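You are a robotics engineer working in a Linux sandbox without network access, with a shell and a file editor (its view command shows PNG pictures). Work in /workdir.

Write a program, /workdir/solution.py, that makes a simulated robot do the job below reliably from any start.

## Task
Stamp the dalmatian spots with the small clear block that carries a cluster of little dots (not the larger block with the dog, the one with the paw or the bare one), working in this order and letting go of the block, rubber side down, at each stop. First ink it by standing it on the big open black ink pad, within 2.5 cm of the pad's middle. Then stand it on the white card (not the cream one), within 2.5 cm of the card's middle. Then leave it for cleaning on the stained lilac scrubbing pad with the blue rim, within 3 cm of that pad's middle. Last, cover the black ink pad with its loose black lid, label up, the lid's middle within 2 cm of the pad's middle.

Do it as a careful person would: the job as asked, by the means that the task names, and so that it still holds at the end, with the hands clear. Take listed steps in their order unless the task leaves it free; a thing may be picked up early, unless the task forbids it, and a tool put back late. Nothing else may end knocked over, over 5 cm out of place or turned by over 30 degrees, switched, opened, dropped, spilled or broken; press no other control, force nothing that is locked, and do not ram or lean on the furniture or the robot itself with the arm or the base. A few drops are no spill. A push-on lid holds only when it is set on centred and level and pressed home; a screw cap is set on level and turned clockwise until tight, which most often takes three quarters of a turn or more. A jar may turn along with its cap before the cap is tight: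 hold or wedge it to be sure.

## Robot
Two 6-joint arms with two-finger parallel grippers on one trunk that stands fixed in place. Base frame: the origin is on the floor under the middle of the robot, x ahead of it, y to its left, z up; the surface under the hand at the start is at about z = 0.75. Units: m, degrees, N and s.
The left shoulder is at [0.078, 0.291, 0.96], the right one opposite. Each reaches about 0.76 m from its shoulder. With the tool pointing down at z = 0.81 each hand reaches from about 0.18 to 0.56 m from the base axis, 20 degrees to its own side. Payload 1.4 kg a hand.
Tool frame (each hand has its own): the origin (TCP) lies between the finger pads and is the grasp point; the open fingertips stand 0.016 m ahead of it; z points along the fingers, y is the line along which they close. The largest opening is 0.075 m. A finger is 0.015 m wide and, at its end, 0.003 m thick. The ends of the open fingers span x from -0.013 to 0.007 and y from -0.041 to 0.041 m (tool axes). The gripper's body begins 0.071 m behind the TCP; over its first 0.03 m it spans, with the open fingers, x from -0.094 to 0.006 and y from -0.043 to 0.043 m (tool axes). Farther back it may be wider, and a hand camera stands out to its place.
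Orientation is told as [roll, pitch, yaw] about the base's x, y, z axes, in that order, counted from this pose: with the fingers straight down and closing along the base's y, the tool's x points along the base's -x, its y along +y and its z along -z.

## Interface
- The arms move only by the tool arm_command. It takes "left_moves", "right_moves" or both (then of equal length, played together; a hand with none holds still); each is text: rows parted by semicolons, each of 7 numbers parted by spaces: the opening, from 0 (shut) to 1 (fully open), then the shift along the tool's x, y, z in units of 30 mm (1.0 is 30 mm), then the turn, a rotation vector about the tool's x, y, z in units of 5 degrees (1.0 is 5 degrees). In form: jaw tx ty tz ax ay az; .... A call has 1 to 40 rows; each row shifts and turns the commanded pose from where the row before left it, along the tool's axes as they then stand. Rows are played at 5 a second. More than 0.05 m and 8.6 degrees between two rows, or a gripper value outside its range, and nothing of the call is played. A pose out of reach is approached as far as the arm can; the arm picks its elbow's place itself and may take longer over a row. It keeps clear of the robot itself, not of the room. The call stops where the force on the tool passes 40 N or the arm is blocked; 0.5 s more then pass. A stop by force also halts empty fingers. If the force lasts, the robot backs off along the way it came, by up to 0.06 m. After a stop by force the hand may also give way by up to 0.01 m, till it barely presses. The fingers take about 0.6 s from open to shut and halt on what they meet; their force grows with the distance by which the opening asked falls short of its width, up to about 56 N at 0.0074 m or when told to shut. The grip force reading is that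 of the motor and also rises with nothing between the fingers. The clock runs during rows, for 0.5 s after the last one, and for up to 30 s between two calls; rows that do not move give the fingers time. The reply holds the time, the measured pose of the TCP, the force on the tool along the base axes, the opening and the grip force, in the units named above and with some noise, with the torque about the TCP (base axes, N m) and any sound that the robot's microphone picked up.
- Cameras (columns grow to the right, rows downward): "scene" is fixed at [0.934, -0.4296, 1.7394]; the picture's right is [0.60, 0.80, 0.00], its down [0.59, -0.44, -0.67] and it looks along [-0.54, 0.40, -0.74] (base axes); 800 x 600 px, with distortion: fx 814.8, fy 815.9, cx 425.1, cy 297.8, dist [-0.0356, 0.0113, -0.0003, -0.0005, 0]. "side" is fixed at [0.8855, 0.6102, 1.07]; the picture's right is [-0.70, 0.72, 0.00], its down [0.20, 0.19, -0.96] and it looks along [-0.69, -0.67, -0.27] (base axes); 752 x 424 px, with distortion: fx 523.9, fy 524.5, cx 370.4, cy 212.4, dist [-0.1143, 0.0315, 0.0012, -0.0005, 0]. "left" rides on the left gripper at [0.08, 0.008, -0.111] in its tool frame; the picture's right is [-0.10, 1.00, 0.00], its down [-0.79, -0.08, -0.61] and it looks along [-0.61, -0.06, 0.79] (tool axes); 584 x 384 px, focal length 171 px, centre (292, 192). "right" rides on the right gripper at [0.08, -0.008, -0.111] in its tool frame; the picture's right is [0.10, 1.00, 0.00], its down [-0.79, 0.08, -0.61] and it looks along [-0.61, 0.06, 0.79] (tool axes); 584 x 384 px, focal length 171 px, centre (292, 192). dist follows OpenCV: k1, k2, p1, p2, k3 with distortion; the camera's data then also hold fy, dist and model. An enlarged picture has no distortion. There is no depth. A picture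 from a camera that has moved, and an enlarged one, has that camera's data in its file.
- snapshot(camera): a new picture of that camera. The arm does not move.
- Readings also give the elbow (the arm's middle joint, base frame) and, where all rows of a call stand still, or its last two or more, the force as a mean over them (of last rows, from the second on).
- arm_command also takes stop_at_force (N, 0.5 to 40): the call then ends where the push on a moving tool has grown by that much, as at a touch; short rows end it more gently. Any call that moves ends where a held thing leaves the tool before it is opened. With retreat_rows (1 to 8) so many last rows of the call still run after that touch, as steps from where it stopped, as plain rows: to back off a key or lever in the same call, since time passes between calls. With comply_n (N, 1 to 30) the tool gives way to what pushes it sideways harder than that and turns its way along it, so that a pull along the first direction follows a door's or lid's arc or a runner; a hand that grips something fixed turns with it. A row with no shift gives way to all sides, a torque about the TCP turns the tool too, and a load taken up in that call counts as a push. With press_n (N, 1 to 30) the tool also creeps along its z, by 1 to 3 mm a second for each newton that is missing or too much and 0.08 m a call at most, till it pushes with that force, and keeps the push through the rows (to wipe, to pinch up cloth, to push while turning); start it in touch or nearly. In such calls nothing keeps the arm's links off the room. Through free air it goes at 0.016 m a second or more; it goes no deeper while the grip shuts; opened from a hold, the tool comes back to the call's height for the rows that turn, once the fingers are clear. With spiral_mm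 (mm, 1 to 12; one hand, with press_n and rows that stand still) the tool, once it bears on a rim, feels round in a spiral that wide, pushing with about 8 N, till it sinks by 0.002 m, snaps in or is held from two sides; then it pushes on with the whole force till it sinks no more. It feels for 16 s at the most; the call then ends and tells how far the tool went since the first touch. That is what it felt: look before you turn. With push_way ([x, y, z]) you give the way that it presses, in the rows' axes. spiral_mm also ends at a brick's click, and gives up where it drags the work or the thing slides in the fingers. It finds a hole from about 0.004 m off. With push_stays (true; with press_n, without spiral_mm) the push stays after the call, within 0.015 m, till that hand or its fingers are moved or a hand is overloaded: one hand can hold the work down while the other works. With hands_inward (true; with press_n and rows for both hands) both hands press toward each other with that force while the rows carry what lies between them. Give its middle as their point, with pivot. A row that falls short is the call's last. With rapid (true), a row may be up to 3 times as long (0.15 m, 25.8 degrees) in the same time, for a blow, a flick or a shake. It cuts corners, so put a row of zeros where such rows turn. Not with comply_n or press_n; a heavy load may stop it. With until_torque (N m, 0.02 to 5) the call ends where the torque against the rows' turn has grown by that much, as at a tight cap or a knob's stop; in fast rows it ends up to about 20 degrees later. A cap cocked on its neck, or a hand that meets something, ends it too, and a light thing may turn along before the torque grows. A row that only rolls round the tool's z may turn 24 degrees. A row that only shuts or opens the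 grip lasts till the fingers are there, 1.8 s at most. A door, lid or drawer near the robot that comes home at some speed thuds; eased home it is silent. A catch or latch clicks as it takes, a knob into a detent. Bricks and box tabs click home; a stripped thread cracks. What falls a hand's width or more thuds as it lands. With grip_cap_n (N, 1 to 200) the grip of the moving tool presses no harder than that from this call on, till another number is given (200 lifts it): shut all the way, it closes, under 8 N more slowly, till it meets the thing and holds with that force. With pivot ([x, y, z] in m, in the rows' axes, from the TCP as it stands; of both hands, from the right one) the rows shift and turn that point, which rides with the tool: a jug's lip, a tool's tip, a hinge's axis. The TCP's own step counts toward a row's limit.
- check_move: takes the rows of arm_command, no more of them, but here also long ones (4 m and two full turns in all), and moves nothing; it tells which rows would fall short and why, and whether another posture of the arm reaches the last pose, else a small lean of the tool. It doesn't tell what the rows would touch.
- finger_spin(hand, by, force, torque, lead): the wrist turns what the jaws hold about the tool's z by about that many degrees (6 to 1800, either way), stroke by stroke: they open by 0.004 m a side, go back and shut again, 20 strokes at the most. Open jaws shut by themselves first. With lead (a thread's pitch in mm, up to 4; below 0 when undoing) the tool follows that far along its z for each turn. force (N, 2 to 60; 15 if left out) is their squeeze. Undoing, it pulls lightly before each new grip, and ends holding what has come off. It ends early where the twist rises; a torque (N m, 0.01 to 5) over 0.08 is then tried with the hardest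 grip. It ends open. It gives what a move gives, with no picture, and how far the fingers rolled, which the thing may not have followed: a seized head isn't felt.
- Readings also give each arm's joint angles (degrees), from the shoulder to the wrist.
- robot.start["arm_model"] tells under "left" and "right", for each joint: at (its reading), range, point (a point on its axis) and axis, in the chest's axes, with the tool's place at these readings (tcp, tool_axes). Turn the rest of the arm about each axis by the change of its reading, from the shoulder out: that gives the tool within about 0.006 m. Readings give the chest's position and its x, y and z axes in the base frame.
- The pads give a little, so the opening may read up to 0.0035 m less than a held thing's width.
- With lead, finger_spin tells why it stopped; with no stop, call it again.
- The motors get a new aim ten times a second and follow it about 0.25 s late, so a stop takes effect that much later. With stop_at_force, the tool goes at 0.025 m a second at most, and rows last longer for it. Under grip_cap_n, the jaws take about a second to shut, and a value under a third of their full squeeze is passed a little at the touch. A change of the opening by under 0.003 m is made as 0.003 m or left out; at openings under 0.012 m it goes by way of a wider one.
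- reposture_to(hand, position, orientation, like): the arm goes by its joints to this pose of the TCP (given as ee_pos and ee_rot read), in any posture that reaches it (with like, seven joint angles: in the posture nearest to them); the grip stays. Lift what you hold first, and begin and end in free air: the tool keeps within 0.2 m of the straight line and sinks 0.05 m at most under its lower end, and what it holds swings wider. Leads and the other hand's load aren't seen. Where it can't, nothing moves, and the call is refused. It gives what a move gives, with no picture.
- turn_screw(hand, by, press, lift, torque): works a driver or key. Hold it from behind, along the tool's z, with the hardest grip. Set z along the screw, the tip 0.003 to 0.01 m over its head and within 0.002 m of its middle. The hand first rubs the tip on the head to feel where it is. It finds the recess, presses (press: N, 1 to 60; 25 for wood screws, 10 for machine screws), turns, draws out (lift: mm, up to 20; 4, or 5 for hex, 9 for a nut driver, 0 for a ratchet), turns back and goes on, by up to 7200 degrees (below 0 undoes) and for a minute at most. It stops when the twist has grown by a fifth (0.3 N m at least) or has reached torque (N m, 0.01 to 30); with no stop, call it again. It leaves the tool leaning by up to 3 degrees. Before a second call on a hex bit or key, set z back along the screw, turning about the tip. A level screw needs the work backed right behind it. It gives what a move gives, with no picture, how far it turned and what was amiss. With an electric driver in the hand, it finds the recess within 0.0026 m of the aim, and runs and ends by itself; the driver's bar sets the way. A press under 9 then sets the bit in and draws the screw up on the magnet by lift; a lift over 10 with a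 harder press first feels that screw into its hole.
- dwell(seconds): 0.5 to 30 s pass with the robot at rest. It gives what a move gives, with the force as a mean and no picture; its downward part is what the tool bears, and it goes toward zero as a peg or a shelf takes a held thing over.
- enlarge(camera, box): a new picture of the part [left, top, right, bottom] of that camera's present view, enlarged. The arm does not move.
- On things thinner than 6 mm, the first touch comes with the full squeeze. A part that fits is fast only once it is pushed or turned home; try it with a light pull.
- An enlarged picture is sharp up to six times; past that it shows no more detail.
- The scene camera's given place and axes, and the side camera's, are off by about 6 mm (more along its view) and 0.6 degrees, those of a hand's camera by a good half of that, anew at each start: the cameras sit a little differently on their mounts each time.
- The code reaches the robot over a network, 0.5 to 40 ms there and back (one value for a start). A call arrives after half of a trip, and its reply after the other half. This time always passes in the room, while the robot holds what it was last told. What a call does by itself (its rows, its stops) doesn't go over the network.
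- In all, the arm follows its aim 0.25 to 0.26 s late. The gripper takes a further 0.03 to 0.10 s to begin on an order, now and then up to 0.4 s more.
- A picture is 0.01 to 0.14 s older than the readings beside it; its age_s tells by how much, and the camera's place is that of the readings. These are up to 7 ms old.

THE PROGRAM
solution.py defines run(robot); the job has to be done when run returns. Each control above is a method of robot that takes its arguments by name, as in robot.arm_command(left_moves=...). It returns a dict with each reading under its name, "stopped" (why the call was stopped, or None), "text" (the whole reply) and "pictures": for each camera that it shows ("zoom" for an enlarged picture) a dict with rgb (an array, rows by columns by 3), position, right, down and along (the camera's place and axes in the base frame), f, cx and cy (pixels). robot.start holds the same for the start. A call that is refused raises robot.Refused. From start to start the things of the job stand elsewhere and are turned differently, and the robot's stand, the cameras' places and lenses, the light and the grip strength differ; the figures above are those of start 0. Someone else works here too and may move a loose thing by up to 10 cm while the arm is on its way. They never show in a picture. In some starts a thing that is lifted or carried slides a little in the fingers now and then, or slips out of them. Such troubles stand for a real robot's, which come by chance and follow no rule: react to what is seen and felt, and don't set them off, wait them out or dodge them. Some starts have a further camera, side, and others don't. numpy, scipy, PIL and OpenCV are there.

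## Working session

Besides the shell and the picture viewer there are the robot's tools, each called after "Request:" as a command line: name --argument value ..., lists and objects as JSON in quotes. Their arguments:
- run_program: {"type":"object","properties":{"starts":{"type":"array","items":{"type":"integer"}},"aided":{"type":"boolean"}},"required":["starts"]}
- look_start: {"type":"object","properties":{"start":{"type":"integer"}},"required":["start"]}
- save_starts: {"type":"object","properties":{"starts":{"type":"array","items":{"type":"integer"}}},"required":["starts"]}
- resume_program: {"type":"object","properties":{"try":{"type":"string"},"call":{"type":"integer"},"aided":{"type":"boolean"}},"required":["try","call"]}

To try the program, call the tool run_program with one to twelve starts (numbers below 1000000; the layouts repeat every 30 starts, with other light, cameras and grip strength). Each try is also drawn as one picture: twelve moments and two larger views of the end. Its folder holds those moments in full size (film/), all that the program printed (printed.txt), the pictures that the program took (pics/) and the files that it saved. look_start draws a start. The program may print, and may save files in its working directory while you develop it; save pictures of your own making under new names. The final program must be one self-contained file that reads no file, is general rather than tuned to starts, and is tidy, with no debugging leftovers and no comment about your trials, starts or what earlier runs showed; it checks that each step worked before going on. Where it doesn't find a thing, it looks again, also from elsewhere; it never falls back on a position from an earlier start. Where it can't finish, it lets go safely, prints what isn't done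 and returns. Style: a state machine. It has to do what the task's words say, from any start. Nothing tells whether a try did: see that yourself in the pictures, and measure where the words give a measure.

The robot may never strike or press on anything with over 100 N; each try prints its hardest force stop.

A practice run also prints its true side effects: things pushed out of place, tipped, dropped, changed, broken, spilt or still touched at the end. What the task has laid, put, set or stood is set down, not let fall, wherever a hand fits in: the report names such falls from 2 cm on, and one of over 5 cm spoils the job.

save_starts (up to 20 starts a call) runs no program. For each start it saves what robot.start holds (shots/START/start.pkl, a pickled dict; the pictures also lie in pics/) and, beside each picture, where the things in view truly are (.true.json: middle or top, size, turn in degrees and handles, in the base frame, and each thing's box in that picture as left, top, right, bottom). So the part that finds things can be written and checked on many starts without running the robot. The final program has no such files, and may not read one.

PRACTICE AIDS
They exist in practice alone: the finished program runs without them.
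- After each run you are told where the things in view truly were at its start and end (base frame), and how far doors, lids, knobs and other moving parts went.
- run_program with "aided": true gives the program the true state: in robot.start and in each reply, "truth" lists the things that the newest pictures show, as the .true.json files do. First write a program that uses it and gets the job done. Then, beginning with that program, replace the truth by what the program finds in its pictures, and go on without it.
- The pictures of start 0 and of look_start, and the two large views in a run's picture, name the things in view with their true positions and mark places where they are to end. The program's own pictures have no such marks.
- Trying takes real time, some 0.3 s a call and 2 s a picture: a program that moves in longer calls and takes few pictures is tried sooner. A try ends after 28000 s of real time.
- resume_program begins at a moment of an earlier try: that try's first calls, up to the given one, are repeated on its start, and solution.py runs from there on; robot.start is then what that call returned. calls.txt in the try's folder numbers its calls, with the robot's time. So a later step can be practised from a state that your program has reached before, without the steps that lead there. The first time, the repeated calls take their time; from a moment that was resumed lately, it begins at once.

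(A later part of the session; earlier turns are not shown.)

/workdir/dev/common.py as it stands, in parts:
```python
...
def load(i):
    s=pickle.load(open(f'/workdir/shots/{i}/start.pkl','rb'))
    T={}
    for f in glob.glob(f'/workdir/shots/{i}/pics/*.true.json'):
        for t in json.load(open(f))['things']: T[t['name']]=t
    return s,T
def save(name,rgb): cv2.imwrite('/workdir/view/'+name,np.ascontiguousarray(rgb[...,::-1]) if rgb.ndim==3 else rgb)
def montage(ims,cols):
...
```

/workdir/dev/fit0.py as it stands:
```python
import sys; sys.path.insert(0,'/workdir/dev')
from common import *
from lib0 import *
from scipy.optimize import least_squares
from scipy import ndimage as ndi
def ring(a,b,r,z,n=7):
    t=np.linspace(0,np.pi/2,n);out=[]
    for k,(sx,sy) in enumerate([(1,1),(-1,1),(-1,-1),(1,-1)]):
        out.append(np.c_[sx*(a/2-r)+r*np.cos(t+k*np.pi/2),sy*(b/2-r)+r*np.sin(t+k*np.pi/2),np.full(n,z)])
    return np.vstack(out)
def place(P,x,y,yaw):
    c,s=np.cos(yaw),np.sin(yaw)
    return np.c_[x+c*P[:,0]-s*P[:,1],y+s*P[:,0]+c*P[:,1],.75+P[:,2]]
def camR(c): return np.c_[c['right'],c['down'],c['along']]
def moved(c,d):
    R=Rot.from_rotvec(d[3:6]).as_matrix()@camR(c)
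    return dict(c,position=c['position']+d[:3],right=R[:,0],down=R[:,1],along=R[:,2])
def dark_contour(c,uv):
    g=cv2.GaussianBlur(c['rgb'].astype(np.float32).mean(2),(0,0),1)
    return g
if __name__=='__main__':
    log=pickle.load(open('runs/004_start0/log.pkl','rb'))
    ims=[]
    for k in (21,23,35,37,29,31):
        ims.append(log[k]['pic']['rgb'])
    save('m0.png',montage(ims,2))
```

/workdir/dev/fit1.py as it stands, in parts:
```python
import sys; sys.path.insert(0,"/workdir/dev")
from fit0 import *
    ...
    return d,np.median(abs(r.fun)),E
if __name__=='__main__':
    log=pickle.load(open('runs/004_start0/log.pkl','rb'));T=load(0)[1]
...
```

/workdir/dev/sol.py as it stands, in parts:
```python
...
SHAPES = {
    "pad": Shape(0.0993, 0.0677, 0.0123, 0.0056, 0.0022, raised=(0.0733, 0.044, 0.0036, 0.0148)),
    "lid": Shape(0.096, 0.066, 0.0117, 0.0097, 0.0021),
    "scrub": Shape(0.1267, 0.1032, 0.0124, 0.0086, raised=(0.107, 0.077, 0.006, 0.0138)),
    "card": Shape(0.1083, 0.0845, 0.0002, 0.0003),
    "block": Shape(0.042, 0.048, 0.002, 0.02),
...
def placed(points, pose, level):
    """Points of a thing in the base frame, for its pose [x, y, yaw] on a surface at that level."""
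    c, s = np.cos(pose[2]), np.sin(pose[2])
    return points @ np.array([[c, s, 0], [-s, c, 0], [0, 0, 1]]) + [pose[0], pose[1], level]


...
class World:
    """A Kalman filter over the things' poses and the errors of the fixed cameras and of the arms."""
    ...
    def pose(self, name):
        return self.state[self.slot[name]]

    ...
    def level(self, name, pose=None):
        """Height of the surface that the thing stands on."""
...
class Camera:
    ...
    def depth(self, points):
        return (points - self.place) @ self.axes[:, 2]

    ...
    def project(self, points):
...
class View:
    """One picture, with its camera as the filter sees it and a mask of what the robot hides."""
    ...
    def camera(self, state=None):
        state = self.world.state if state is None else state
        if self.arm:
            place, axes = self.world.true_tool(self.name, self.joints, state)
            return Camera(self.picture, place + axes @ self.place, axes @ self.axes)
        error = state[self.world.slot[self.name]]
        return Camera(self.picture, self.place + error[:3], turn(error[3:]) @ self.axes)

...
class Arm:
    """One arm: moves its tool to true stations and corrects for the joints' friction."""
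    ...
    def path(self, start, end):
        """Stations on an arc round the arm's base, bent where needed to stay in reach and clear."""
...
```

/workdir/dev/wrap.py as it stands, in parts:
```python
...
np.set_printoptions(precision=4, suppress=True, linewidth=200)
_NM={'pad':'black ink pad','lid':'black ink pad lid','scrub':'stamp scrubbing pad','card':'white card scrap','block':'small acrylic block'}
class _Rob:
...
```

```bash
cd /workdir && grep -v "view" runs/007_start6/dev.txt | sed 's/np.float64//g' | cut -c1-210
```

```text
[  1   4.9]    gap left 0.075 0.0 [0.3592 0.2225 0.9206] F [-0.3, -0.3, -0.1]
[  3   7.1]    move left [0.3  0.35 0.97] [-25.  20.] err [ 2.1  1.  -0.4] [0.2 0.2] lead [0. 0. 0.] F [1.1, -0.9, -1.9] gap 0.075
[  5   8.7]    gap right 0.075 0.0 [ 0.2621 -0.0676  0.9939] F [-0.2, 0.9, 0.9]
[  7  11.2]    move right [ 0.3  -0.35  0.97] [25. 20.] err [ 1.  -0.6  0.1] [-0.1 -0.4] lead [0. 0. 0.] F [1.9, -0.4, 1.4] gap 0.075
[ 12  11.2] STATE survey -> plan pad -0.6 -3.0 0.4 | lid -1.1 -5.0 0.0 | scrub -1.4 0.2 0.7 | card 0.1 -0.6 -0.2
[ 12  11.2] STATE plan -> search pad -0.6 -3.0 0.4 | lid -1.1 -5.0 0.0 | scrub -1.4 0.2 0.7 | card 0.1 -0.6 -0.2
[ 20  11.2]    dots 13 scene True 0.91 pad -0.3 -3.1 0.4 | lid -0.9 -5.1 0.0 | scrub -0.8 0.1 0.6 | card 0.4 -0.8 -0.2
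[ 20  11.2] STATE search -> plan pad -0.3 -3.1 0.4 | lid -0.9 -5.1 0.0 | scrub -0.8 0.1 0.6 | card 0.4 -0.8 -0.2 | block 0.1 -1.5 0.0
[ 20  11.2] STATE plan -> approach pad -0.3 -3.1 0.4 | lid -0.9 -5.1 0.0 | scrub -0.8 0.1 0.6 | card 0.4 -0.8 -0.2 | block 0.1 -1.5 0.0
[ 20  11.2]    PLAN 0 right tilt 20 pick [0.4918 0.0081 0.772  0.0873 0.3491] goal [ 0.4027 -0.0495  0.7868  0.6967  0.3491] [0. 0.]
[ 21  17.2]    move right [0.4918 0.0081 0.827 ] [ 5. 20.] err [0.6 0.4 3.9] [0.4 0.6] lead [0. 0. 0.] F [-6.0, -5.3, 0.3] gap 0.0671
[ 23  17.2]    dots 15 right True 0.92 pad -0.0 -3.0 0.4 | lid -0.7 -5.1 0.0 | scrub -0.6 0.1 0.6 | card 0.7 -0.8 -0.2 | block -1.3 -3.0 0.0
[ 23  17.2] STATE approach -> grasp pad -0.0 -3.0 0.4 | lid -0.7 -5.1 0.0 | scrub -0.6 0.1 0.6 | card 0.7 -0.8 -0.2 | block -1.3 -3.0 0.0
[ 24  18.9]    move right [0.4904 0.0066 0.797 ] [ 5. 20.] err [1.8 2.4 8.7] [0.3 0.8] lead [0. 0. 0.] F [-0.8, -0.7, 1.8] gap 0.0671
[ 25  20.0]    move right [0.4904 0.0066 0.797 ] [ 5. 20.] err [ 0.2  0.1 -0.6] [0.3 0.6] lead [-1.4 -1.9 -7. ] F [1.0, 1.4, 2.5] gap 0.0671
[ 27  20.0]    dots 17 right True 0.88 pad 0.1 -3.1 0.4 | lid -0.6 -5.1 0.0 | scrub -0.5 0.1 0.6 | card 0.7 -0.8 -0.2 | block -1.8 -3.3 0.0
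[ 28  21.4]    move right [0.49   0.0062 0.794 ] [ 5. 20.] err [-0.5 -0.2 -1. ] [0.1 0.5] lead [-1.4 -1.9 -7. ] F [-3.3, -2.8, 0.9] gap 0.0671
[ 29  22.7]    move right [0.49   0.0062 0.772 ] [ 5. 20.] err [0.7 1.4 2.1] [0.1 0.7] lead [-1.4 -1.9 -7. ] F [0.4, 0.8, 1.8] gap 0.0671
[ 30  23.9]    move right [0.49   0.0062 0.772 ] [ 5. 20.] err [-0.7 -0.5 -2.3] [0.  0.5] lead [-2.  -3.  -8.7] F [-0.1, 0.0, 1.2] gap 0.0671
[ 31  25.0]    move right [0.49   0.0062 0.772 ] [ 5. 20.] err [-0.7 -0.6 -2.3] [0.  0.4] lead [-1.4 -2.6 -6.9] F [-3.6, -2.3, 1.4] gap 0.0671
[ 32  26.1]    move right [0.49   0.0062 0.772 ] [ 5. 20.] err [-1.  -0.7 -2.4] [0.1 0.3] lead [-0.9 -2.1 -5. ] F [-4.0, -3.4, 1.2] gap 0.0671
[ 33  27.2]    move right [0.49   0.0062 0.772 ] [ 5. 20.] err [0.2 0.2 0.5] [0.1 0.4] lead [-0.  -1.5 -3.1] F [-6.2, -4.7, -0.5] gap 0.0671
[ 34  29.5]    gap right 0.0469 26.4 [0.4894 0.0056 0.7726] F [-5.4, -5.0, 0.9]
[ 35  31.2]    move right [0.49   0.0062 0.812 ] [ 5. 20.] err [ -4.4  -4.  -16.3] [ 0.2 -1.4] lead [-0.  -1.5 -3.1] F [0.9, -0.1, -1.5] gap 0.0469
[ 36  32.5]    move right [0.49   0.0062 0.812 ] [ 5. 20.] err [2.3 1.  6.1] [ 0.2 -0.5] lead [3.5 1.7 9.9] F [-3.1, -1.1, -1.2] gap 0.0469
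[ 37  33.7]    move right [0.49   0.0062 0.812 ] [ 5. 20.] err [0.8 0.4 1.2] [ 0.2 -0.7] lead [1.7 0.9 5. ] F [3.9, 3.3, -0.1] gap 0.0469
[ 37  33.7] STATE grasp -> carry pad 0.1 -3.1 0.4 | lid -0.6 -5.1 0.0 | scrub -0.5 0.1 0.6 | card 0.7 -0.8 -0.2 | block -1.8 -3.3 0.0
[ 37  33.7]    TRUTH {'pad': ([0.407, -0.043, 0.757], -73.0, 0), 'lid': ([0.275, -0.26, 0.755], -90.0, 0), 'block': ([0.497, 0.01, 0.801], 5.0, 1)}
[ 38  35.8]    move right [ 0.403  -0.0495  0.812 ] [40. 20.] err [-1.9 -0.6 -5.6] [-0.3 -1.2] lead [0. 0. 0.] F [3.3, 2.9, -1.1] gap 0.0469
[ 39  35.8] STATE carry -> set_down pad 0.2 -3.0 0.4 | lid -0.5 -5.1 0.0 | scrub -0.4 0.2 0.6 | card 0.9 -0.8 -0.2 | block 90.3 49.7 -34.0
[ 40  37.1]    move right [ 0.4031 -0.0494  0.7988] [40. 20.] err [0.7 1.5 2.9] [-0.2 -0. ] lead [0. 0. 0.] F [0.9, 0.0, 1.4] gap 0.0469
[ 42  38.4]    move right [ 0.4031 -0.0494  0.7968] [40. 20.] err [0.3 1.  3.4] [-0.1  0. ] lead [0. 0. 0.] F [-0.4, 0.8, 0.7] gap 0.0469
[ 43  39.5]    move right [ 0.4031 -0.0494  0.7854] [40. 20.] err [0.  1.5 4.4] [-0.1  0.1] lead [0. 0. 0.] F [0.7, 0.2, 0.5] gap 0.0469
[ 44  40.6]    move right [ 0.4031 -0.0494  0.7854] [40. 20.] err [0.9 1.  1.6] [-0.1  0.3] lead [-0.  -1.2 -3.5] F [-0.1, 0.8, 2.0] gap 0.0469
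[ 45  41.7]    move right [ 0.4031 -0.0494  0.7854] [40. 20.] err [0.4 0.7 0.8] [-0.1  0.3] lead [-0.8 -2.  -4.7] F [-0.1, 0.6, 2.5] gap 0.0469
[ 46  43.5]    gap right 0.0671 0.0 [ 0.4032 -0.0486  0.7861] F [0.4, 0.2, 1.9]
[ 47  45.0]    move right [ 0.4032 -0.0486  0.8418] [40. 20.] err [ -2.8  -3.7 -11. ] [-0.1 -1.2] lead [-0.8 -2.  -4.7] F [1.7, 2.2, -0.4] gap 0.0671
[ 47  45.0] STATE set_down -> verify pad 0.2 -3.0 0.3 | lid -0.5 -5.0 0.0 | scrub -0.5 0.4 0.7 | card 0.9 -0.8 -0.2 | block -1.2 -2.6 -0.3
[ 47  45.0]    TRUTH {'pad': ([0.407, -0.043, 0.757], -73.0, 0), 'lid': ([0.275, -0.26, 0.755], -90.0, 0), 'block': ([0.409, -0.042, 0.777], 40.0, 0)}
[ 49  45.0]    dots 21 right False 0 pad 0.2 -2.9 0.3 | lid -0.6 -4.9 0.0 | scrub -0.5 0.5 0.7 | card 1.0 -0.7 -0.2 | block -1.2 -2.6 -0.3
[ 51  45.0]    dots 23 scene False 0 pad 0.4 -3.0 0.3 | lid -0.3 -4.9 -0.0 | scrub -0.1 0.2 0.7 | card 1.2 -1.0 -0.2 | block -1.2 -2.6 -0.3
[ 53  45.0]    dots 25 left False 0 pad 0.5 -3.1 0.3 | lid -0.2 -4.9 0.0 | scrub 0.1 0.1 0.6 | card 1.3 -1.1 -0.2 | block -1.2 -2.6 -0.3
[ 55  45.0]    dots 27 side False 0 pad 0.6 -3.1 0.3 | lid -0.1 -4.9 0.0 | scrub 0.2 0.2 0.6 | card 1.4 -1.1 -0.2 | block -1.2 -2.6 -0.3
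[ 55  45.0] STATE verify -> plan pad 0.6 -3.1 0.3 | lid -0.1 -4.9 0.0 | scrub 0.2 0.2 0.6 | card 1.4 -1.1 -0.2 | block -1.2 -2.6 -0.3
[ 55  45.0]    TRUTH {'pad': ([0.407, -0.043, 0.757], -73.0, 0), 'lid': ([0.275, -0.26, 0.755], -90.0, 0), 'block': ([0.409, -0.042, 0.777], 40.0, 0)}
[ 55  45.0] STATE plan -> approach pad 0.6 -3.1 0.3 | lid -0.1 -4.9 0.0 | scrub 0.2 0.2 0.6 | card 1.4 -1.1 -0.2 | block -1.2 -2.6 -0.3
[ 55  45.0]    PLAN 1 left tilt 25 pick [ 0.404  -0.0399  0.7866  5.4056  0.4363] goal [ 0.5785  0.161   0.7721 -0.2653  0.4363] [0. 0.]
[ 56  47.5]    move right [ 0.4003 -0.0523  0.84  ] [40. 19.] err [-2.  -1.8 -9.5] [-0.  -0.6] lead [-0.8 -2.  -4.7] F [1.2, 1.4, -1.0] gap 0.0671
[ 57  50.4]    move right [ 0.3  -0.35  0.97] [25. 20.] err [ 2.9 -0.2  2.6] [-0.1 -0.1] lead [0. 0. 0.] F [0.2, 2.2, -0.8] gap 0.0671
[ 58  54.5]    move left [ 0.404  -0.0399  0.8416] [310.  25.] err [-1.5  2.4  3.6] [-0.4 -0.1] lead [0. 0. 0.] F [-4.3, 3.9, 0.4] gap 0.0671
[ 60  54.5]    dots 29 left False 0 pad 0.4 -2.5 0.3 | lid -0.4 -4.3 -0.0 | scrub 0.1 0.8 0.6 | card 1.2 -0.5 -0.2 | block -1.2 -2.6 -0.3
[ 62  54.5]    dots 31 scene False 0 pad 0.6 -2.6 0.3 | lid -0.2 -4.3 -0.0 | scrub 0.4 0.5 0.6 | card 1.4 -0.7 -0.2 | block -1.2 -2.6 -0.3
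[ 64  54.5]    dots 33 right False 0 pad 0.4 -2.5 0.3 | lid -0.4 -4.4 -0.1 | scrub 0.3 0.7 0.6 | card 1.3 -0.5 -0.2 | block -1.2 -2.6 -0.3
[ 66  54.5]    dots 35 side False 0 pad 0.5 -2.5 0.3 | lid -0.4 -4.4 -0.1 | scrub 0.3 0.8 0.6 | card 1.4 -0.5 -0.2 | block -1.2 -2.6 -0.3
[ 66  54.5] STATE approach -> grasp pad 0.5 -2.5 0.3 | lid -0.4 -4.4 -0.1 | scrub 0.3 0.8 0.6 | card 1.4 -0.5 -0.2 | block -1.2 -2.6 -0.3
[ 67  57.5]    move left [ 0.404  -0.0399  0.8116] [310.  25.] err [ 1.3 -0.   6.8] [-0.2  0.5] lead [0. 0. 0.] F [1.0, -0.2, 1.6] gap 0.0671
[ 68  58.6]    move left [ 0.404  -0.0399  0.8116] [310.  25.] err [ 0.6 -0.1  1. ] [-0.2  0.4] lead [-1.   0.  -5.4] F [0.2, 1.4, 2.4] gap 0.0671
[ 70  58.6]    dots 37 left False 0 pad 0.4 -2.4 0.3 | lid -0.5 -4.4 -0.1 | scrub 0.3 0.8 0.6 | card 1.3 -0.5 -0.2 | block -1.2 -2.6 -0.3
[ 71  59.9]    move left [ 0.404  -0.0399  0.8086] [310.  25.] err [ 0.9 -0.6  1.5] [-0.2  0.4] lead [-1.   0.  -5.4] F [-0.1, 0.8, 1.1] gap 0.0671
[ 72  61.2]    move left [ 0.404  -0.0399  0.7866] [310.  25.] err [ 0.9 -0.4  1.2] [-0.2  0.4] lead [-1.   0.  -5.4] F [0.4, 0.2, 2.8] gap 0.0671
[ 73  63.8]    gap left 0.0418 27.6 [ 0.4039 -0.04    0.7856] F [-1.2, 0.8, 0.6]
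[ 74  65.3]    move left [ 0.404  -0.0399  0.8118] [310.  25.] err [ -5.2   4.5 -17.2] [-0.3 -1.4] lead [-1.   0.  -5.4] F [0.5, -1.0, -2.2] gap 0.0418
[ 75  66.6]    move left [ 0.404  -0.0399  0.8118] [310.  25.] err [-0.5  0.8 -3.1] [-0.2 -1.2] lead [ 3.2 -3.6  8.3] F [0.6, -1.4, -3.6] gap 0.0418
[ 75  66.6] STATE grasp -> carry pad 2.4 -3.4 0.3 | lid -0.5 -4.4 -0.1 | scrub 0.3 0.8 0.6 | card 1.3 -0.5 -0.2 | block 1.8 -1.6 0.7
[ 75  66.6]    TRUTH {'pad': ([0.405, -0.042, 0.757], -73.0, 0), 'lid': ([0.275, -0.26, 0.755], -90.0, 0), 'block': ([0.406, -0.043, 0.798], 39.0, 2)}
[ 76  70.3]    move left [0.5785 0.1616 0.8118] [-15.  25.] err [-2.4 -1.7  2.5] [-0.6  0.2] lead [0. 0. 0.] F [-5.8, 0.1, -0.2] gap 0.0418
[ 77  70.3] STATE carry -> set_down pad 2.2 -3.5 0.3 | lid -0.5 -4.5 -0.0 | scrub -0.1 0.7 0.6 | card 1.0 -0.4 -0.2 | block -173.2 -200.6 -34.3
[ 78  71.9]    move left [0.5782 0.1617 0.7841] [-15.  25.] err [ 0.4 -2.9  6.9] [-0.4  0.4] lead [0. 0. 0.] F [-1.1, -0.1, 2.2] gap 0.0418
[ 79  73.1]    move left [0.5782 0.1617 0.7841] [-15.  25.] err [-1.1 -0.6 -0.6] [-0.3  0.1] lead [-0.3  2.4 -5.5] F [-2.3, 0.0, 1.2] gap 0.0418
[ 81  74.3]    move left [0.5782 0.1617 0.7821] [-15.  25.] err [-1.9 -0.3 -1.2] [-0.2  0. ] lead [-0.3  2.4 -5.5] F [-3.5, 0.2, 0.3] gap 0.0418
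[ 82  75.6]    move left [0.5782 0.1617 0.7691] [-15.  25.] err [ 1.  -0.6  2. ] [-0.2  0.4] lead [-0.3  2.4 -5.5] F [-0.3, -0.7, 2.1] gap 0.0418
[ 83  76.7]    move left [0.5782 0.1617 0.7691] [-15.  25.] err [ 1.  -0.5  1.9] [-0.2  0.5] lead [-1.1  2.9 -7.1] F [3.7, -1.4, 3.6] gap 0.0418
[ 84  77.8]    move left [0.5782 0.1617 0.7691] [-15.  25.] err [ 0.9 -0.4  1.7] [-0.2  0.7] lead [-1.8  3.3 -8.6] F [3.9, -1.9, 3.3] gap 0.0418
[ 85  79.0]    move left [0.5782 0.1617 0.7691] [-15.  25.] err [ 0.9 -0.4  1.7] [-0.2  0.7] lead [ -2.6   3.6 -10. ] F [3.7, -1.2, 4.1] gap 0.0418
[ 86  81.1]    gap left 0.0669 0.1 [0.579  0.1605 0.7708] F [-2.1, -0.3, 1.0]
[ 87  82.6]    move left [0.579  0.1605 0.8271] [-15.  26.] err [ -4.8   2.7 -20.1] [-0.1 -1. ] lead [ -2.6   3.6 -10. ] F [0.2, 0.3, -2.0] gap 0.0669
[ 87  82.6] STATE set_down -> verify pad 2.3 -3.5 0.3 | lid -0.5 -4.5 -0.0 | scrub -0.1 0.7 0.6 | card 0.5 -0.4 0.3 | block 1.0 -0.3 0.6
[ 87  82.6]    TRUTH {'pad': ([0.405, -0.042, 0.757], -73.0, 0), 'lid': ([0.275, -0.26, 0.755], -90.0, 0), 'block': ([0.584, 0.16, 0.762], 74.0, 0)}
[ 89  82.6]    dots 41 left False 0 pad 2.3 -3.5 0.3 | lid -0.5 -4.5 -0.0 | scrub -0.1 0.7 0.6 | card 0.6 -0.4 0.3 | block 1.0 -0.3 0.6
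[ 91  82.6]    dots 43 scene False 0 pad 0.2 -2.5 0.4 | lid -0.3 -4.5 -0.0 | scrub 0.1 0.6 0.6 | card 0.7 -0.5 0.3 | block 1.0 -0.3 0.6
[ 93  82.6] STATE verify -> plan pad 0.3 -2.5 0.2 | lid -0.4 -4.7 -0.0 | scrub 0.0 0.7 0.6 | card 0.7 -0.4 0.3 | block 1.0 -0.3 0.6
[ 93  82.6]    TRUTH {'pad': ([0.405, -0.042, 0.757], -73.0, 0), 'lid': ([0.275, -0.26, 0.755], -90.0, 0), 'block': ([0.584, 0.16, 0.762], 74.0, 0)}
[ 93  82.6] STATE plan -> approach pad 0.3 -2.5 0.2 | lid -0.4 -4.7 -0.0 | scrub 0.0 0.7 0.6 | card 0.7 -0.4 0.3 | block 1.0 -0.3 0.6
[ 93  82.6]    PLAN 2 left tilt 25 pick [ 0.5792  0.1613  0.7721 -0.2687  0.4363] goal [ 0.3217  0.2713  0.7856 -1.176   0.4363] [0. 0.]
[ 94  84.8]    move left [0.5792 0.1613 0.8271] [-15.  25.] err [ 0.1 -0.7 -2.4] [-0.1  0. ] lead [0. 0. 0.] F [-2.0, 0.4, -0.6] gap 0.0669
[ 96  84.8]    dots 47 left False 0 pad 0.3 -2.5 0.2 | lid -0.4 -4.7 -0.0 | scrub 0.1 0.7 0.6 | card 0.7 -0.4 0.3 | block 1.0 -0.3 0.6
[ 98  84.8]    dots 49 scene False 0 pad 0.4 -2.6 0.2 | lid -0.3 -4.7 -0.1 | scrub 0.2 0.6 0.6 | card 0.8 -0.5 0.3 | block 1.0 -0.3 0.6
[100  84.8] STATE approach -> grasp pad 0.5 -2.6 0.1 | lid -0.4 -4.8 -0.0 | scrub 0.1 0.7 0.6 | card 0.8 -0.4 0.3 | block 1.0 -0.3 0.6
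[101  87.4]    move left [0.5792 0.1613 0.7971] [-15.  25.] err [ 2.  -0.5  7.4] [-0.   0.4] lead [0. 0. 0.] F [-0.8, 0.9, 1.8] gap 0.0669
[102  88.5]    move left [0.5792 0.1613 0.7971] [-15.  25.] err [ 0.8 -0.2  0.7] [-0.   0.4] lead [-1.6  0.4 -5.9] F [0.7, -0.4, 1.2] gap 0.0669
[104  88.5]    dots 53 left False 0 pad 0.5 -2.6 0.1 | lid -0.4 -4.9 -0.0 | scrub 0.1 0.7 0.6 | card 0.8 -0.4 0.3 | block 1.0 -0.3 0.6
[105  89.8]    move left [0.5792 0.1613 0.7941] [-15.  25.] err [ 0.9 -0.3  2.4] [0.  0.6] lead [-1.6  0.4 -5.9] F [-0.5, -1.0, 0.8] gap 0.0669
[106  91.1]    move left [0.5792 0.1613 0.7721] [-15.  25.] err [ 0.5 -0.3  1.9] [-0.   0.5] lead [-1.6  0.4 -5.9] F [-1.5, 0.3, 1.3] gap 0.0669
[107  92.2]    move left [0.5792 0.1613 0.7721] [-15.  25.] err [ 0.3 -0.1  0. ] [-0.   0.6] lead [-2.   0.7 -7.4] F [0.6, 0.2, 1.3] gap 0.0669
[108  95.0]    gap left 0.0418 27.6 [0.5783 0.1614 0.7697] F [-2.8, 1.6, 1.2]
[109  96.7]    move left [0.5792 0.1613 0.8118] [-15.  25.] err [ -6.5   1.3 -20.8] [-0.  -1.4] lead [-2.   0.7 -7.4] F [3.2, -1.1, -3.9] gap 0.0418
[110  98.0]    move left [0.5792 0.1613 0.8118] [-15.  25.] err [-1.6  0.3 -3.9] [-0.  -1.5] lead [ 3.2 -0.4  9.2] F [-0.4, 0.9, -1.8] gap 0.0418
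[110  98.0] STATE grasp -> carry pad 0.5 -2.6 0.1 | lid -0.4 -4.9 -0.0 | scrub 0.1 0.7 0.6 | card 7.3 -2.9 0.9 | block 2.0 -1.3 0.6
[110  98.0]    TRUTH {'pad': ([0.405, -0.042, 0.757], -73.0, 0), 'lid': ([0.275, -0.26, 0.755], -90.0, 0), 'block': ([0.583, 0.161, 0.799], 74.0, 2)}
[111 101.9]    move left [0.3218 0.2713 0.8118] [-67.  25.] err [ 1.4  1.1 -2.8] [-0.1 -0.6] lead [0. 0. 0.] F [2.5, -0.8, -1.6] gap 0.0418
[112 101.9] STATE carry -> set_down pad 0.8 -2.3 0.0 | lid -0.1 -4.5 -0.1 | scrub 0.7 1.0 0.5 | card 7.8 -2.8 0.8 | block 262.0 -105.3 52.6
[113 103.4]    move left [0.3224 0.2716 0.7976] [-67.  25.] err [0.3 0.5 1.6] [-0.1 -0.4] lead [0. 0. 0.] F [-0.1, -0.8, 0.8] gap 0.0418
[115 104.8]    move left [0.3225 0.2715 0.7956] [-67.  25.] err [1.5 0.4 2.3] [-0.1 -0.4] lead [0. 0. 0.] F [0.5, -0.9, 2.1] gap 0.0418
[116 106.1]    move left [0.3225 0.2715 0.7812] [-67.  25.] err [1.  0.7 1.6] [-0.1 -0.4] lead [0. 0. 0.] F [1.0, -1.5, 1.0] gap 0.0418
[117 107.2]    move left [0.3225 0.2715 0.7812] [-67.  25.] err [1.  0.5 1.5] [-0.1 -0.4] lead [-0.8 -0.6 -1.3] F [1.1, -0.6, 4.3] gap 0.0418
[118 108.3]    move left [0.3225 0.2715 0.7812] [-67.  25.] err [1.  0.4 1.4] [-0.1 -0.4] lead [-1.7 -1.  -2.4] F [0.0, 0.3, 5.0] gap 0.0418
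[119 109.4]    move left [0.3225 0.2715 0.7812] [-67.  25.] err [1.  0.1 1.4] [-0.1 -0.3] lead [-2.5 -1.3 -3.5] F [1.4, 1.3, 5.5] gap 0.0418
[120 111.5]    gap left 0.0669 0.1 [0.3235 0.2715 0.7827] F [0.0, -0.3, 0.7]
[121 113.3]    move left [0.3235 0.2715 0.8406] [-68.  25.] err [-4.6 -0.4 -7.6] [ 0.  -0.3] lead [-2.5 -1.3 -3.5] F [-0.2, 0.9, -2.0] gap 0.0669
[121 113.3] STATE set_down -> verify pad 0.9 -2.3 -0.0 | lid -0.1 -4.5 -0.1 | scrub 0.8 0.9 0.5 | card 7.8 -2.9 0.8 | block 0.3 -0.6 0.4
[121 113.3]    TRUTH {'pad': ([0.405, -0.042, 0.757], -73.0, 0), 'lid': ([0.275, -0.26, 0.755], -90.0, 0), 'block': ([0.326, 0.266, 0.776], 22.0, 0)}
[123 113.3]    dots 57 left True 0.63 pad 1.1 -2.5 0.0 | lid 0.0 -4.6 -0.1 | scrub 0.9 0.9 0.5 | card 7.9 -3.0 0.8 | block -0.8 2.8 -1.0
[123 113.3] STATE verify -> plan pad 1.1 -2.5 0.0 | lid 0.0 -4.6 -0.1 | scrub 0.9 0.9 0.5 | card 7.9 -3.0 0.8 | block -0.8 2.8 -1.0
[123 113.3]    TRUTH {'pad': ([0.405, -0.042, 0.757], -73.0, 0), 'lid': ([0.275, -0.26, 0.755], -90.0, 0), 'block': ([0.326, 0.266, 0.776], 22.0, 0)}
[123 113.3] STATE plan -> approach pad 1.1 -2.5 0.0 | lid 0.0 -4.6 -0.1 | scrub 0.9 0.9 0.5 | card 7.9 -3.0 0.8 | block -0.8 2.8 -1.0
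[123 113.3]    PLAN 3 right tilt 0 pick [ 0.275  -0.2666  0.7689  1.5692  0.    ] goal [ 0.4067 -0.0464  0.7745  1.8677  0.    ] [0. 0.]
[124 114.8]    move left [0.3181 0.2718 0.84  ] [-68.  25.] err [ 0.8 -0.2 -4.2] [-0.1  0.2] lead [-2.5 -1.3 -3.5] F [3.1, 1.1, -1.4] gap 0.0669
[125 117.3]    move left [0.3  0.35 0.97] [-25.  20.] err [ 1.8 -2.3 -4.8] [-0.7 -0.6] lead [0. 0. 0.] F [0.8, -1.0, -1.6] gap 0.0669
[126 120.6]    move right [ 0.275  -0.2666  0.8239] [90.  0.] err [0.6 1.4 0.7] [-0.7  0.3] lead [0. 0. 0.] F [-0.2, -0.4, 1.3] gap 0.075
[127 120.6] STATE approach -> grasp pad 1.1 -2.3 -0.0 | lid 0.0 -4.4 -0.1 | scrub 1.1 1.1 0.5 | card 8.0 -2.9 0.8 | block -0.6 3.0 -1.0
[128 122.5]    move right [ 0.275  -0.2664  0.7836] [90.  0.] err [1.2 0.1 1.3] [-0.2 -0.1] lead [0. 0. 0.] F [0.4, 0.3, 0.4] gap 0.075
[130 123.7]    move right [ 0.275  -0.2663  0.7806] [90.  0.] err [1.8 0.  2. ] [-0.1 -0.3] lead [0. 0. 0.] F [0.2, -0.5, 2.3] gap 0.075
[131 124.9]    move right [ 0.275  -0.2663  0.7806] [90.  0.] err [ 0.5 -0.1  0.6] [-0.1 -0.3] lead [-1.5 -0.  -1.6] F [-0.4, -0.1, 2.6] gap 0.075
[132 126.0]    move right [ 0.275  -0.2663  0.7689] [90.  0.] err [0.6 0.1 0.6] [ 0.1 -0.3] lead [-1.5 -0.  -1.6] F [-0.3, -0.1, 1.8] gap 0.075
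[133 128.1]    gap right 0.0652 17.0 [ 0.2745 -0.2656  0.7684] F [-0.6, -0.1, 0.8]
[134 129.8]    move right [ 0.275  -0.2663  0.8089] [90.  0.] err [-4.8 -1.2 -4.3] [ 0.1 -0.3] lead [-1.5 -0.  -1.6] F [0.1, -0.6, -2.5] gap 0.0652
[135 130.9]    move right [ 0.275  -0.2663  0.8089] [90.  0.] err [-1.1  0.1 -1. ] [ 0.1 -0.3] lead [2.4 1.  1.8] F [-0.3, -0.1, -1.5] gap 0.0652
[135 130.9] STATE grasp -> carry pad 1.1 -2.3 -0.0 | lid 2.0 -3.3 -0.2 | scrub 1.1 1.1 0.5 | card 8.1 -2.9 0.8 | block -0.6 3.0 -1.0
[135 130.9]    TRUTH {'pad': ([0.405, -0.042, 0.757], -73.0, 0), 'lid': ([0.273, -0.261, 0.794], -90.0, 1), 'block': ([0.326, 0.266, 0.776], 22.0, 0)}
[136 134.7]    move right [ 0.4067 -0.0462  0.8089] [107.   0.] err [ 0.6 -0.5  1.8] [0.3 0.5] lead [0. 0. 0.] F [-3.9, -4.8, 0.2] gap 0.0652
[139 134.7] STATE carry -> set_down pad 1.1 -2.5 -0.0 | lid -131.9 -221.5 -17.2 | scrub 1.1 0.6 0.5 | card 1.5 -0.6 0.1 | block -0.7 2.6 -1.0
[140 136.4]    move right [ 0.4067 -0.0464  0.7865] [107.   0.] err [3.9 0.6 5.7] [-0.   0.3] lead [0. 0. 0.] F [0.4, 0.0, 0.8] gap 0.0652
[141 137.6]    move right [ 0.4067 -0.0464  0.7865] [107.   0.] err [-0.3 -0.3 -0.3] [0.  0.2] lead [-3.1 -0.4 -4.5] F [1.3, 0.3, 0.8] gap 0.0652
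[144 138.9]    move right [ 0.4068 -0.0464  0.7845] [107.   0.] err [-2.9 -0.1 -0.9] [0.2 0.1] lead [-3.1 -0.4 -4.5] F [-0.4, -1.7, 0.8] gap 0.0652
[145 140.0]    move right [ 0.4068 -0.0464  0.7845] [107.   0.] err [-1.6 -0.3 -1.7] [0.1 0.1] lead [-0.8 -0.3 -3.8] F [-4.1, -3.3, -0.5] gap 0.0652
[146 141.3]    move right [ 0.4068 -0.0464  0.772 ] [107.   0.] err [-0.3  1.4  2.4] [0.1 0.3] lead [-0.8 -0.3 -3.8] F [-1.2, 0.1, 3.0] gap 0.0652
[147 142.4]    move right [ 0.4068 -0.0464  0.772 ] [107.   0.] err [0.2 0.9 2.2] [0.1 0.3] lead [-0.6 -1.5 -5.8] F [0.8, 1.0, 3.0] gap 0.0652
[148 143.6]    move right [ 0.4068 -0.0464  0.772 ] [107.   0.] err [0.5 0.9 2. ] [0.1 0.3] lead [-0.7 -2.2 -7.5] F [0.4, 1.5, 4.4] gap 0.0652
[149 144.7]    move right [ 0.4068 -0.0464  0.772 ] [107.   0.] err [0.5 0.9 1.9] [-0.   0.3] lead [-1.1 -2.9 -9.1] F [2.7, 3.5, 5.8] gap 0.0652
[150 146.4]    gap right 0.075 0.1 [ 0.4071 -0.0458  0.7696] F [-0.2, 0.4, 1.7]
[151 147.9]    move right [ 0.4071 -0.0458  0.8295] [107.   0.] err [ -4.5  -5.1 -16.7] [-0.1 -0.5] lead [-1.1 -2.9 -9.1] F [-0.9, 0.9, -0.5] gap 0.075
[151 147.9] STATE set_down -> verify pad 6.2 -0.5 0.9 | lid 7.3 -1.1 1.9 | scrub 1.2 0.6 0.5 | card 1.6 -0.7 0.1 | block -0.5 2.5 -1.0
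[151 147.9]    TRUTH {'pad': ([0.4, -0.044, 0.757], -74.0, 0), 'lid': ([0.4, -0.043, 0.762], -75.0, 0), 'block': ([0.326, 0.266, 0.776], 22.0, 0)}
[152 147.9] STATE verify -> finish pad 7.8 0.5 1.0 | lid 4.4 -4.6 1.1 | scrub 2.8 1.5 0.5 | card 3.2 0.3 0.2 | block 1.0 3.5 -1.0
[152 147.9]    TRUTH {'pad': ([0.4, -0.044, 0.757], -74.0, 0), 'lid': ([0.4, -0.043, 0.762], -75.0, 0), 'block': ([0.326, 0.266, 0.776], 22.0, 0)}
[153 149.2]    move right [ 0.4037 -0.048   0.84  ] [107.  -0.] err [ -1.3  -1.2 -14.1] [0.1 0. ] lead [-1.1 -2.9 -9.1] F [3.4, 2.6, 0.1] gap 0.075
[154 153.1]    move right [ 0.3  -0.35  0.97] [25. 20.] err [ 3.  -1.5  1.6] [0.1 0. ] lead [0. 0. 0.] F [2.6, 0.1, 1.3] gap 0.075
[154 153.1] STATE finish -> None pad 7.8 0.5 1.0 | lid 4.4 -4.6 1.1 | scrub 2.8 1.5 0.5 | card 3.2 0.3 0.2 | block 1.0 3.5 -1.0
[154 153.1] END pad 7.8 0.5 1.0 | lid 4.4 -4.6 1.1 | scrub 2.8 1.5 0.5 | card 3.2 0.3 0.2 | block 1.0 3.5 -1.0
[154 153.1] mounts {'left': array([ 0.0002,  0.0006,  0.    ,  0.0009,  0.0005, -0.0033]), 'right': array([ 0.0013,  0.0021, -0.0038,  0.0011,  0.0003, -0.0007])}
[154 153.1] arms {'left': array([ 0.0021, -0.0252,  0.0123, -0.034 ,  0.0004, -0.0134, -0.0026, -0.    , -0.0033, -0.0003, -0.0001, -0.    , -0.0046, -0.0047, -0.0017]), 'right': array([ 0.0033, -0.005 ,  0.009
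```

```bash
cd /workdir && cat > dev/views.py <<'E'
import sys,pickle; sys.path.insert(0,'/workdir/dev')
from fit1 import tpose,NM,save,montage,np,cv2
import sol as S
NM=dict(NM,block='small acrylic block')
def load_views(run): return pickle.load(open(f'/workdir/runs/{run}/views.pkl','rb'))
def rebuild(d):
    w=S.World();w.__dict__.update({k:(v.copy() if hasattr(v,'copy') else v) for k,v in d['world'].items()});arms={}
    for h,a in d['arms'].items():
        A=S.Arm.__new__(S.Arm);A.__dict__.update(a);A.world=w;arms[h]=A
    pic=dict(d['pic'],rgb=cv2.imdecode(d['png'],1))
    return S.View(d['name'],pic,w,arms),w,arms
def draw(v,w,label='',mask=True,names=None):
    im=v.rgb.copy()
    if mask: im[v.clear<.5]=im[v.clear<.5]*.8+[0,0,45]
    im=im.astype(np.uint8)
    for k in (w.known if names is None else names):
        P=S.placed(S.SHAPES[k].points,w.pose(k),w.level(k))
        if v.camera().depth(P).min()>.02: cv2.polylines(im,[cv2.convexHull((v.camera().project(P)*16).astype(np.int32))],True,(255,0,0) if k in('lid','block') else (0,255,0),1,cv2.LINE_AA,4)
    cv2.putText(im,label,(5,20),0,.6,(255,255,0),2)
    return im
if __name__=='__main__':
    V=load_views(sys.argv[1]);ims=[];raw=sys.argv[2]=='raw'
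    for k in map(int,sys.argv[3:]):
        v,w,_=rebuild(V[k]);im=draw(v,w,f"{k} {v.name}",not raw,[] if raw else None);ims.append(cv2.resize(im,(584,int(584*im.shape[0]/im.shape[1])),interpolation=cv2.INTER_AREA))
    save('m0.png',montage(ims,3))
E
grep "dots" runs/007_start6/dev.txt | cut -c1-50 | tr '\n' ';'
```

```text
[ 20  11.2]    dots 13 scene True 0.91 pad -0.3 -3;[ 23  17.2]    dots 15 right True 0.92 pad -0.0 -3;[ 27  20.0]    dots 17 right True 0.88 pad 0.1 -3.;[ 49  45.0]    dots 21 right False 0 pad 0.2 -2.9 ;[ 51  45.0]    dots 23 scene False 0 pad 0.4 -3.0 ;[ 53  45.0]    dots 25 left False 0 pad 0.5 -3.1 0;[ 55  45.0]    dots 27 side False 0 pad 0.6 -3.1 0;[ 60  54.5]    dots 29 left False 0 pad 0.4 -2.5 0;[ 62  54.5]    dots 31 scene False 0 pad 0.6 -2.6 ;[ 64  54.5]    dots 33 right False 0 pad 0.4 -2.5 ;[ 66  54.5]    dots 35 side False 0 pad 0.5 -2.5 0;[ 70  58.6]    dots 37 left False 0 pad 0.4 -2.4 0;[ 89  82.6]    dots 41 left False 0 pad 2.3 -3.5 0;[ 91  82.6]    dots 43 scene False 0 pad 0.2 -2.5 ;[ 96  84.8]    dots 47 left False 0 pad 0.3 -2.5 0;[ 98  84.8]    dots 49 scene False 0 pad 0.4 -2.6 ;[104  88.5]    dots 53 left False 0 pad 0.5 -2.6 0;[123 113.3]    dots 57 left True 0.63 pad 1.1 -2.5;
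```

```bash
cd /workdir && python dev/views.py 007_start6 raw 21 23 29 31 37 41 43 47 49 53 57 56
```

```text
(no output)
```

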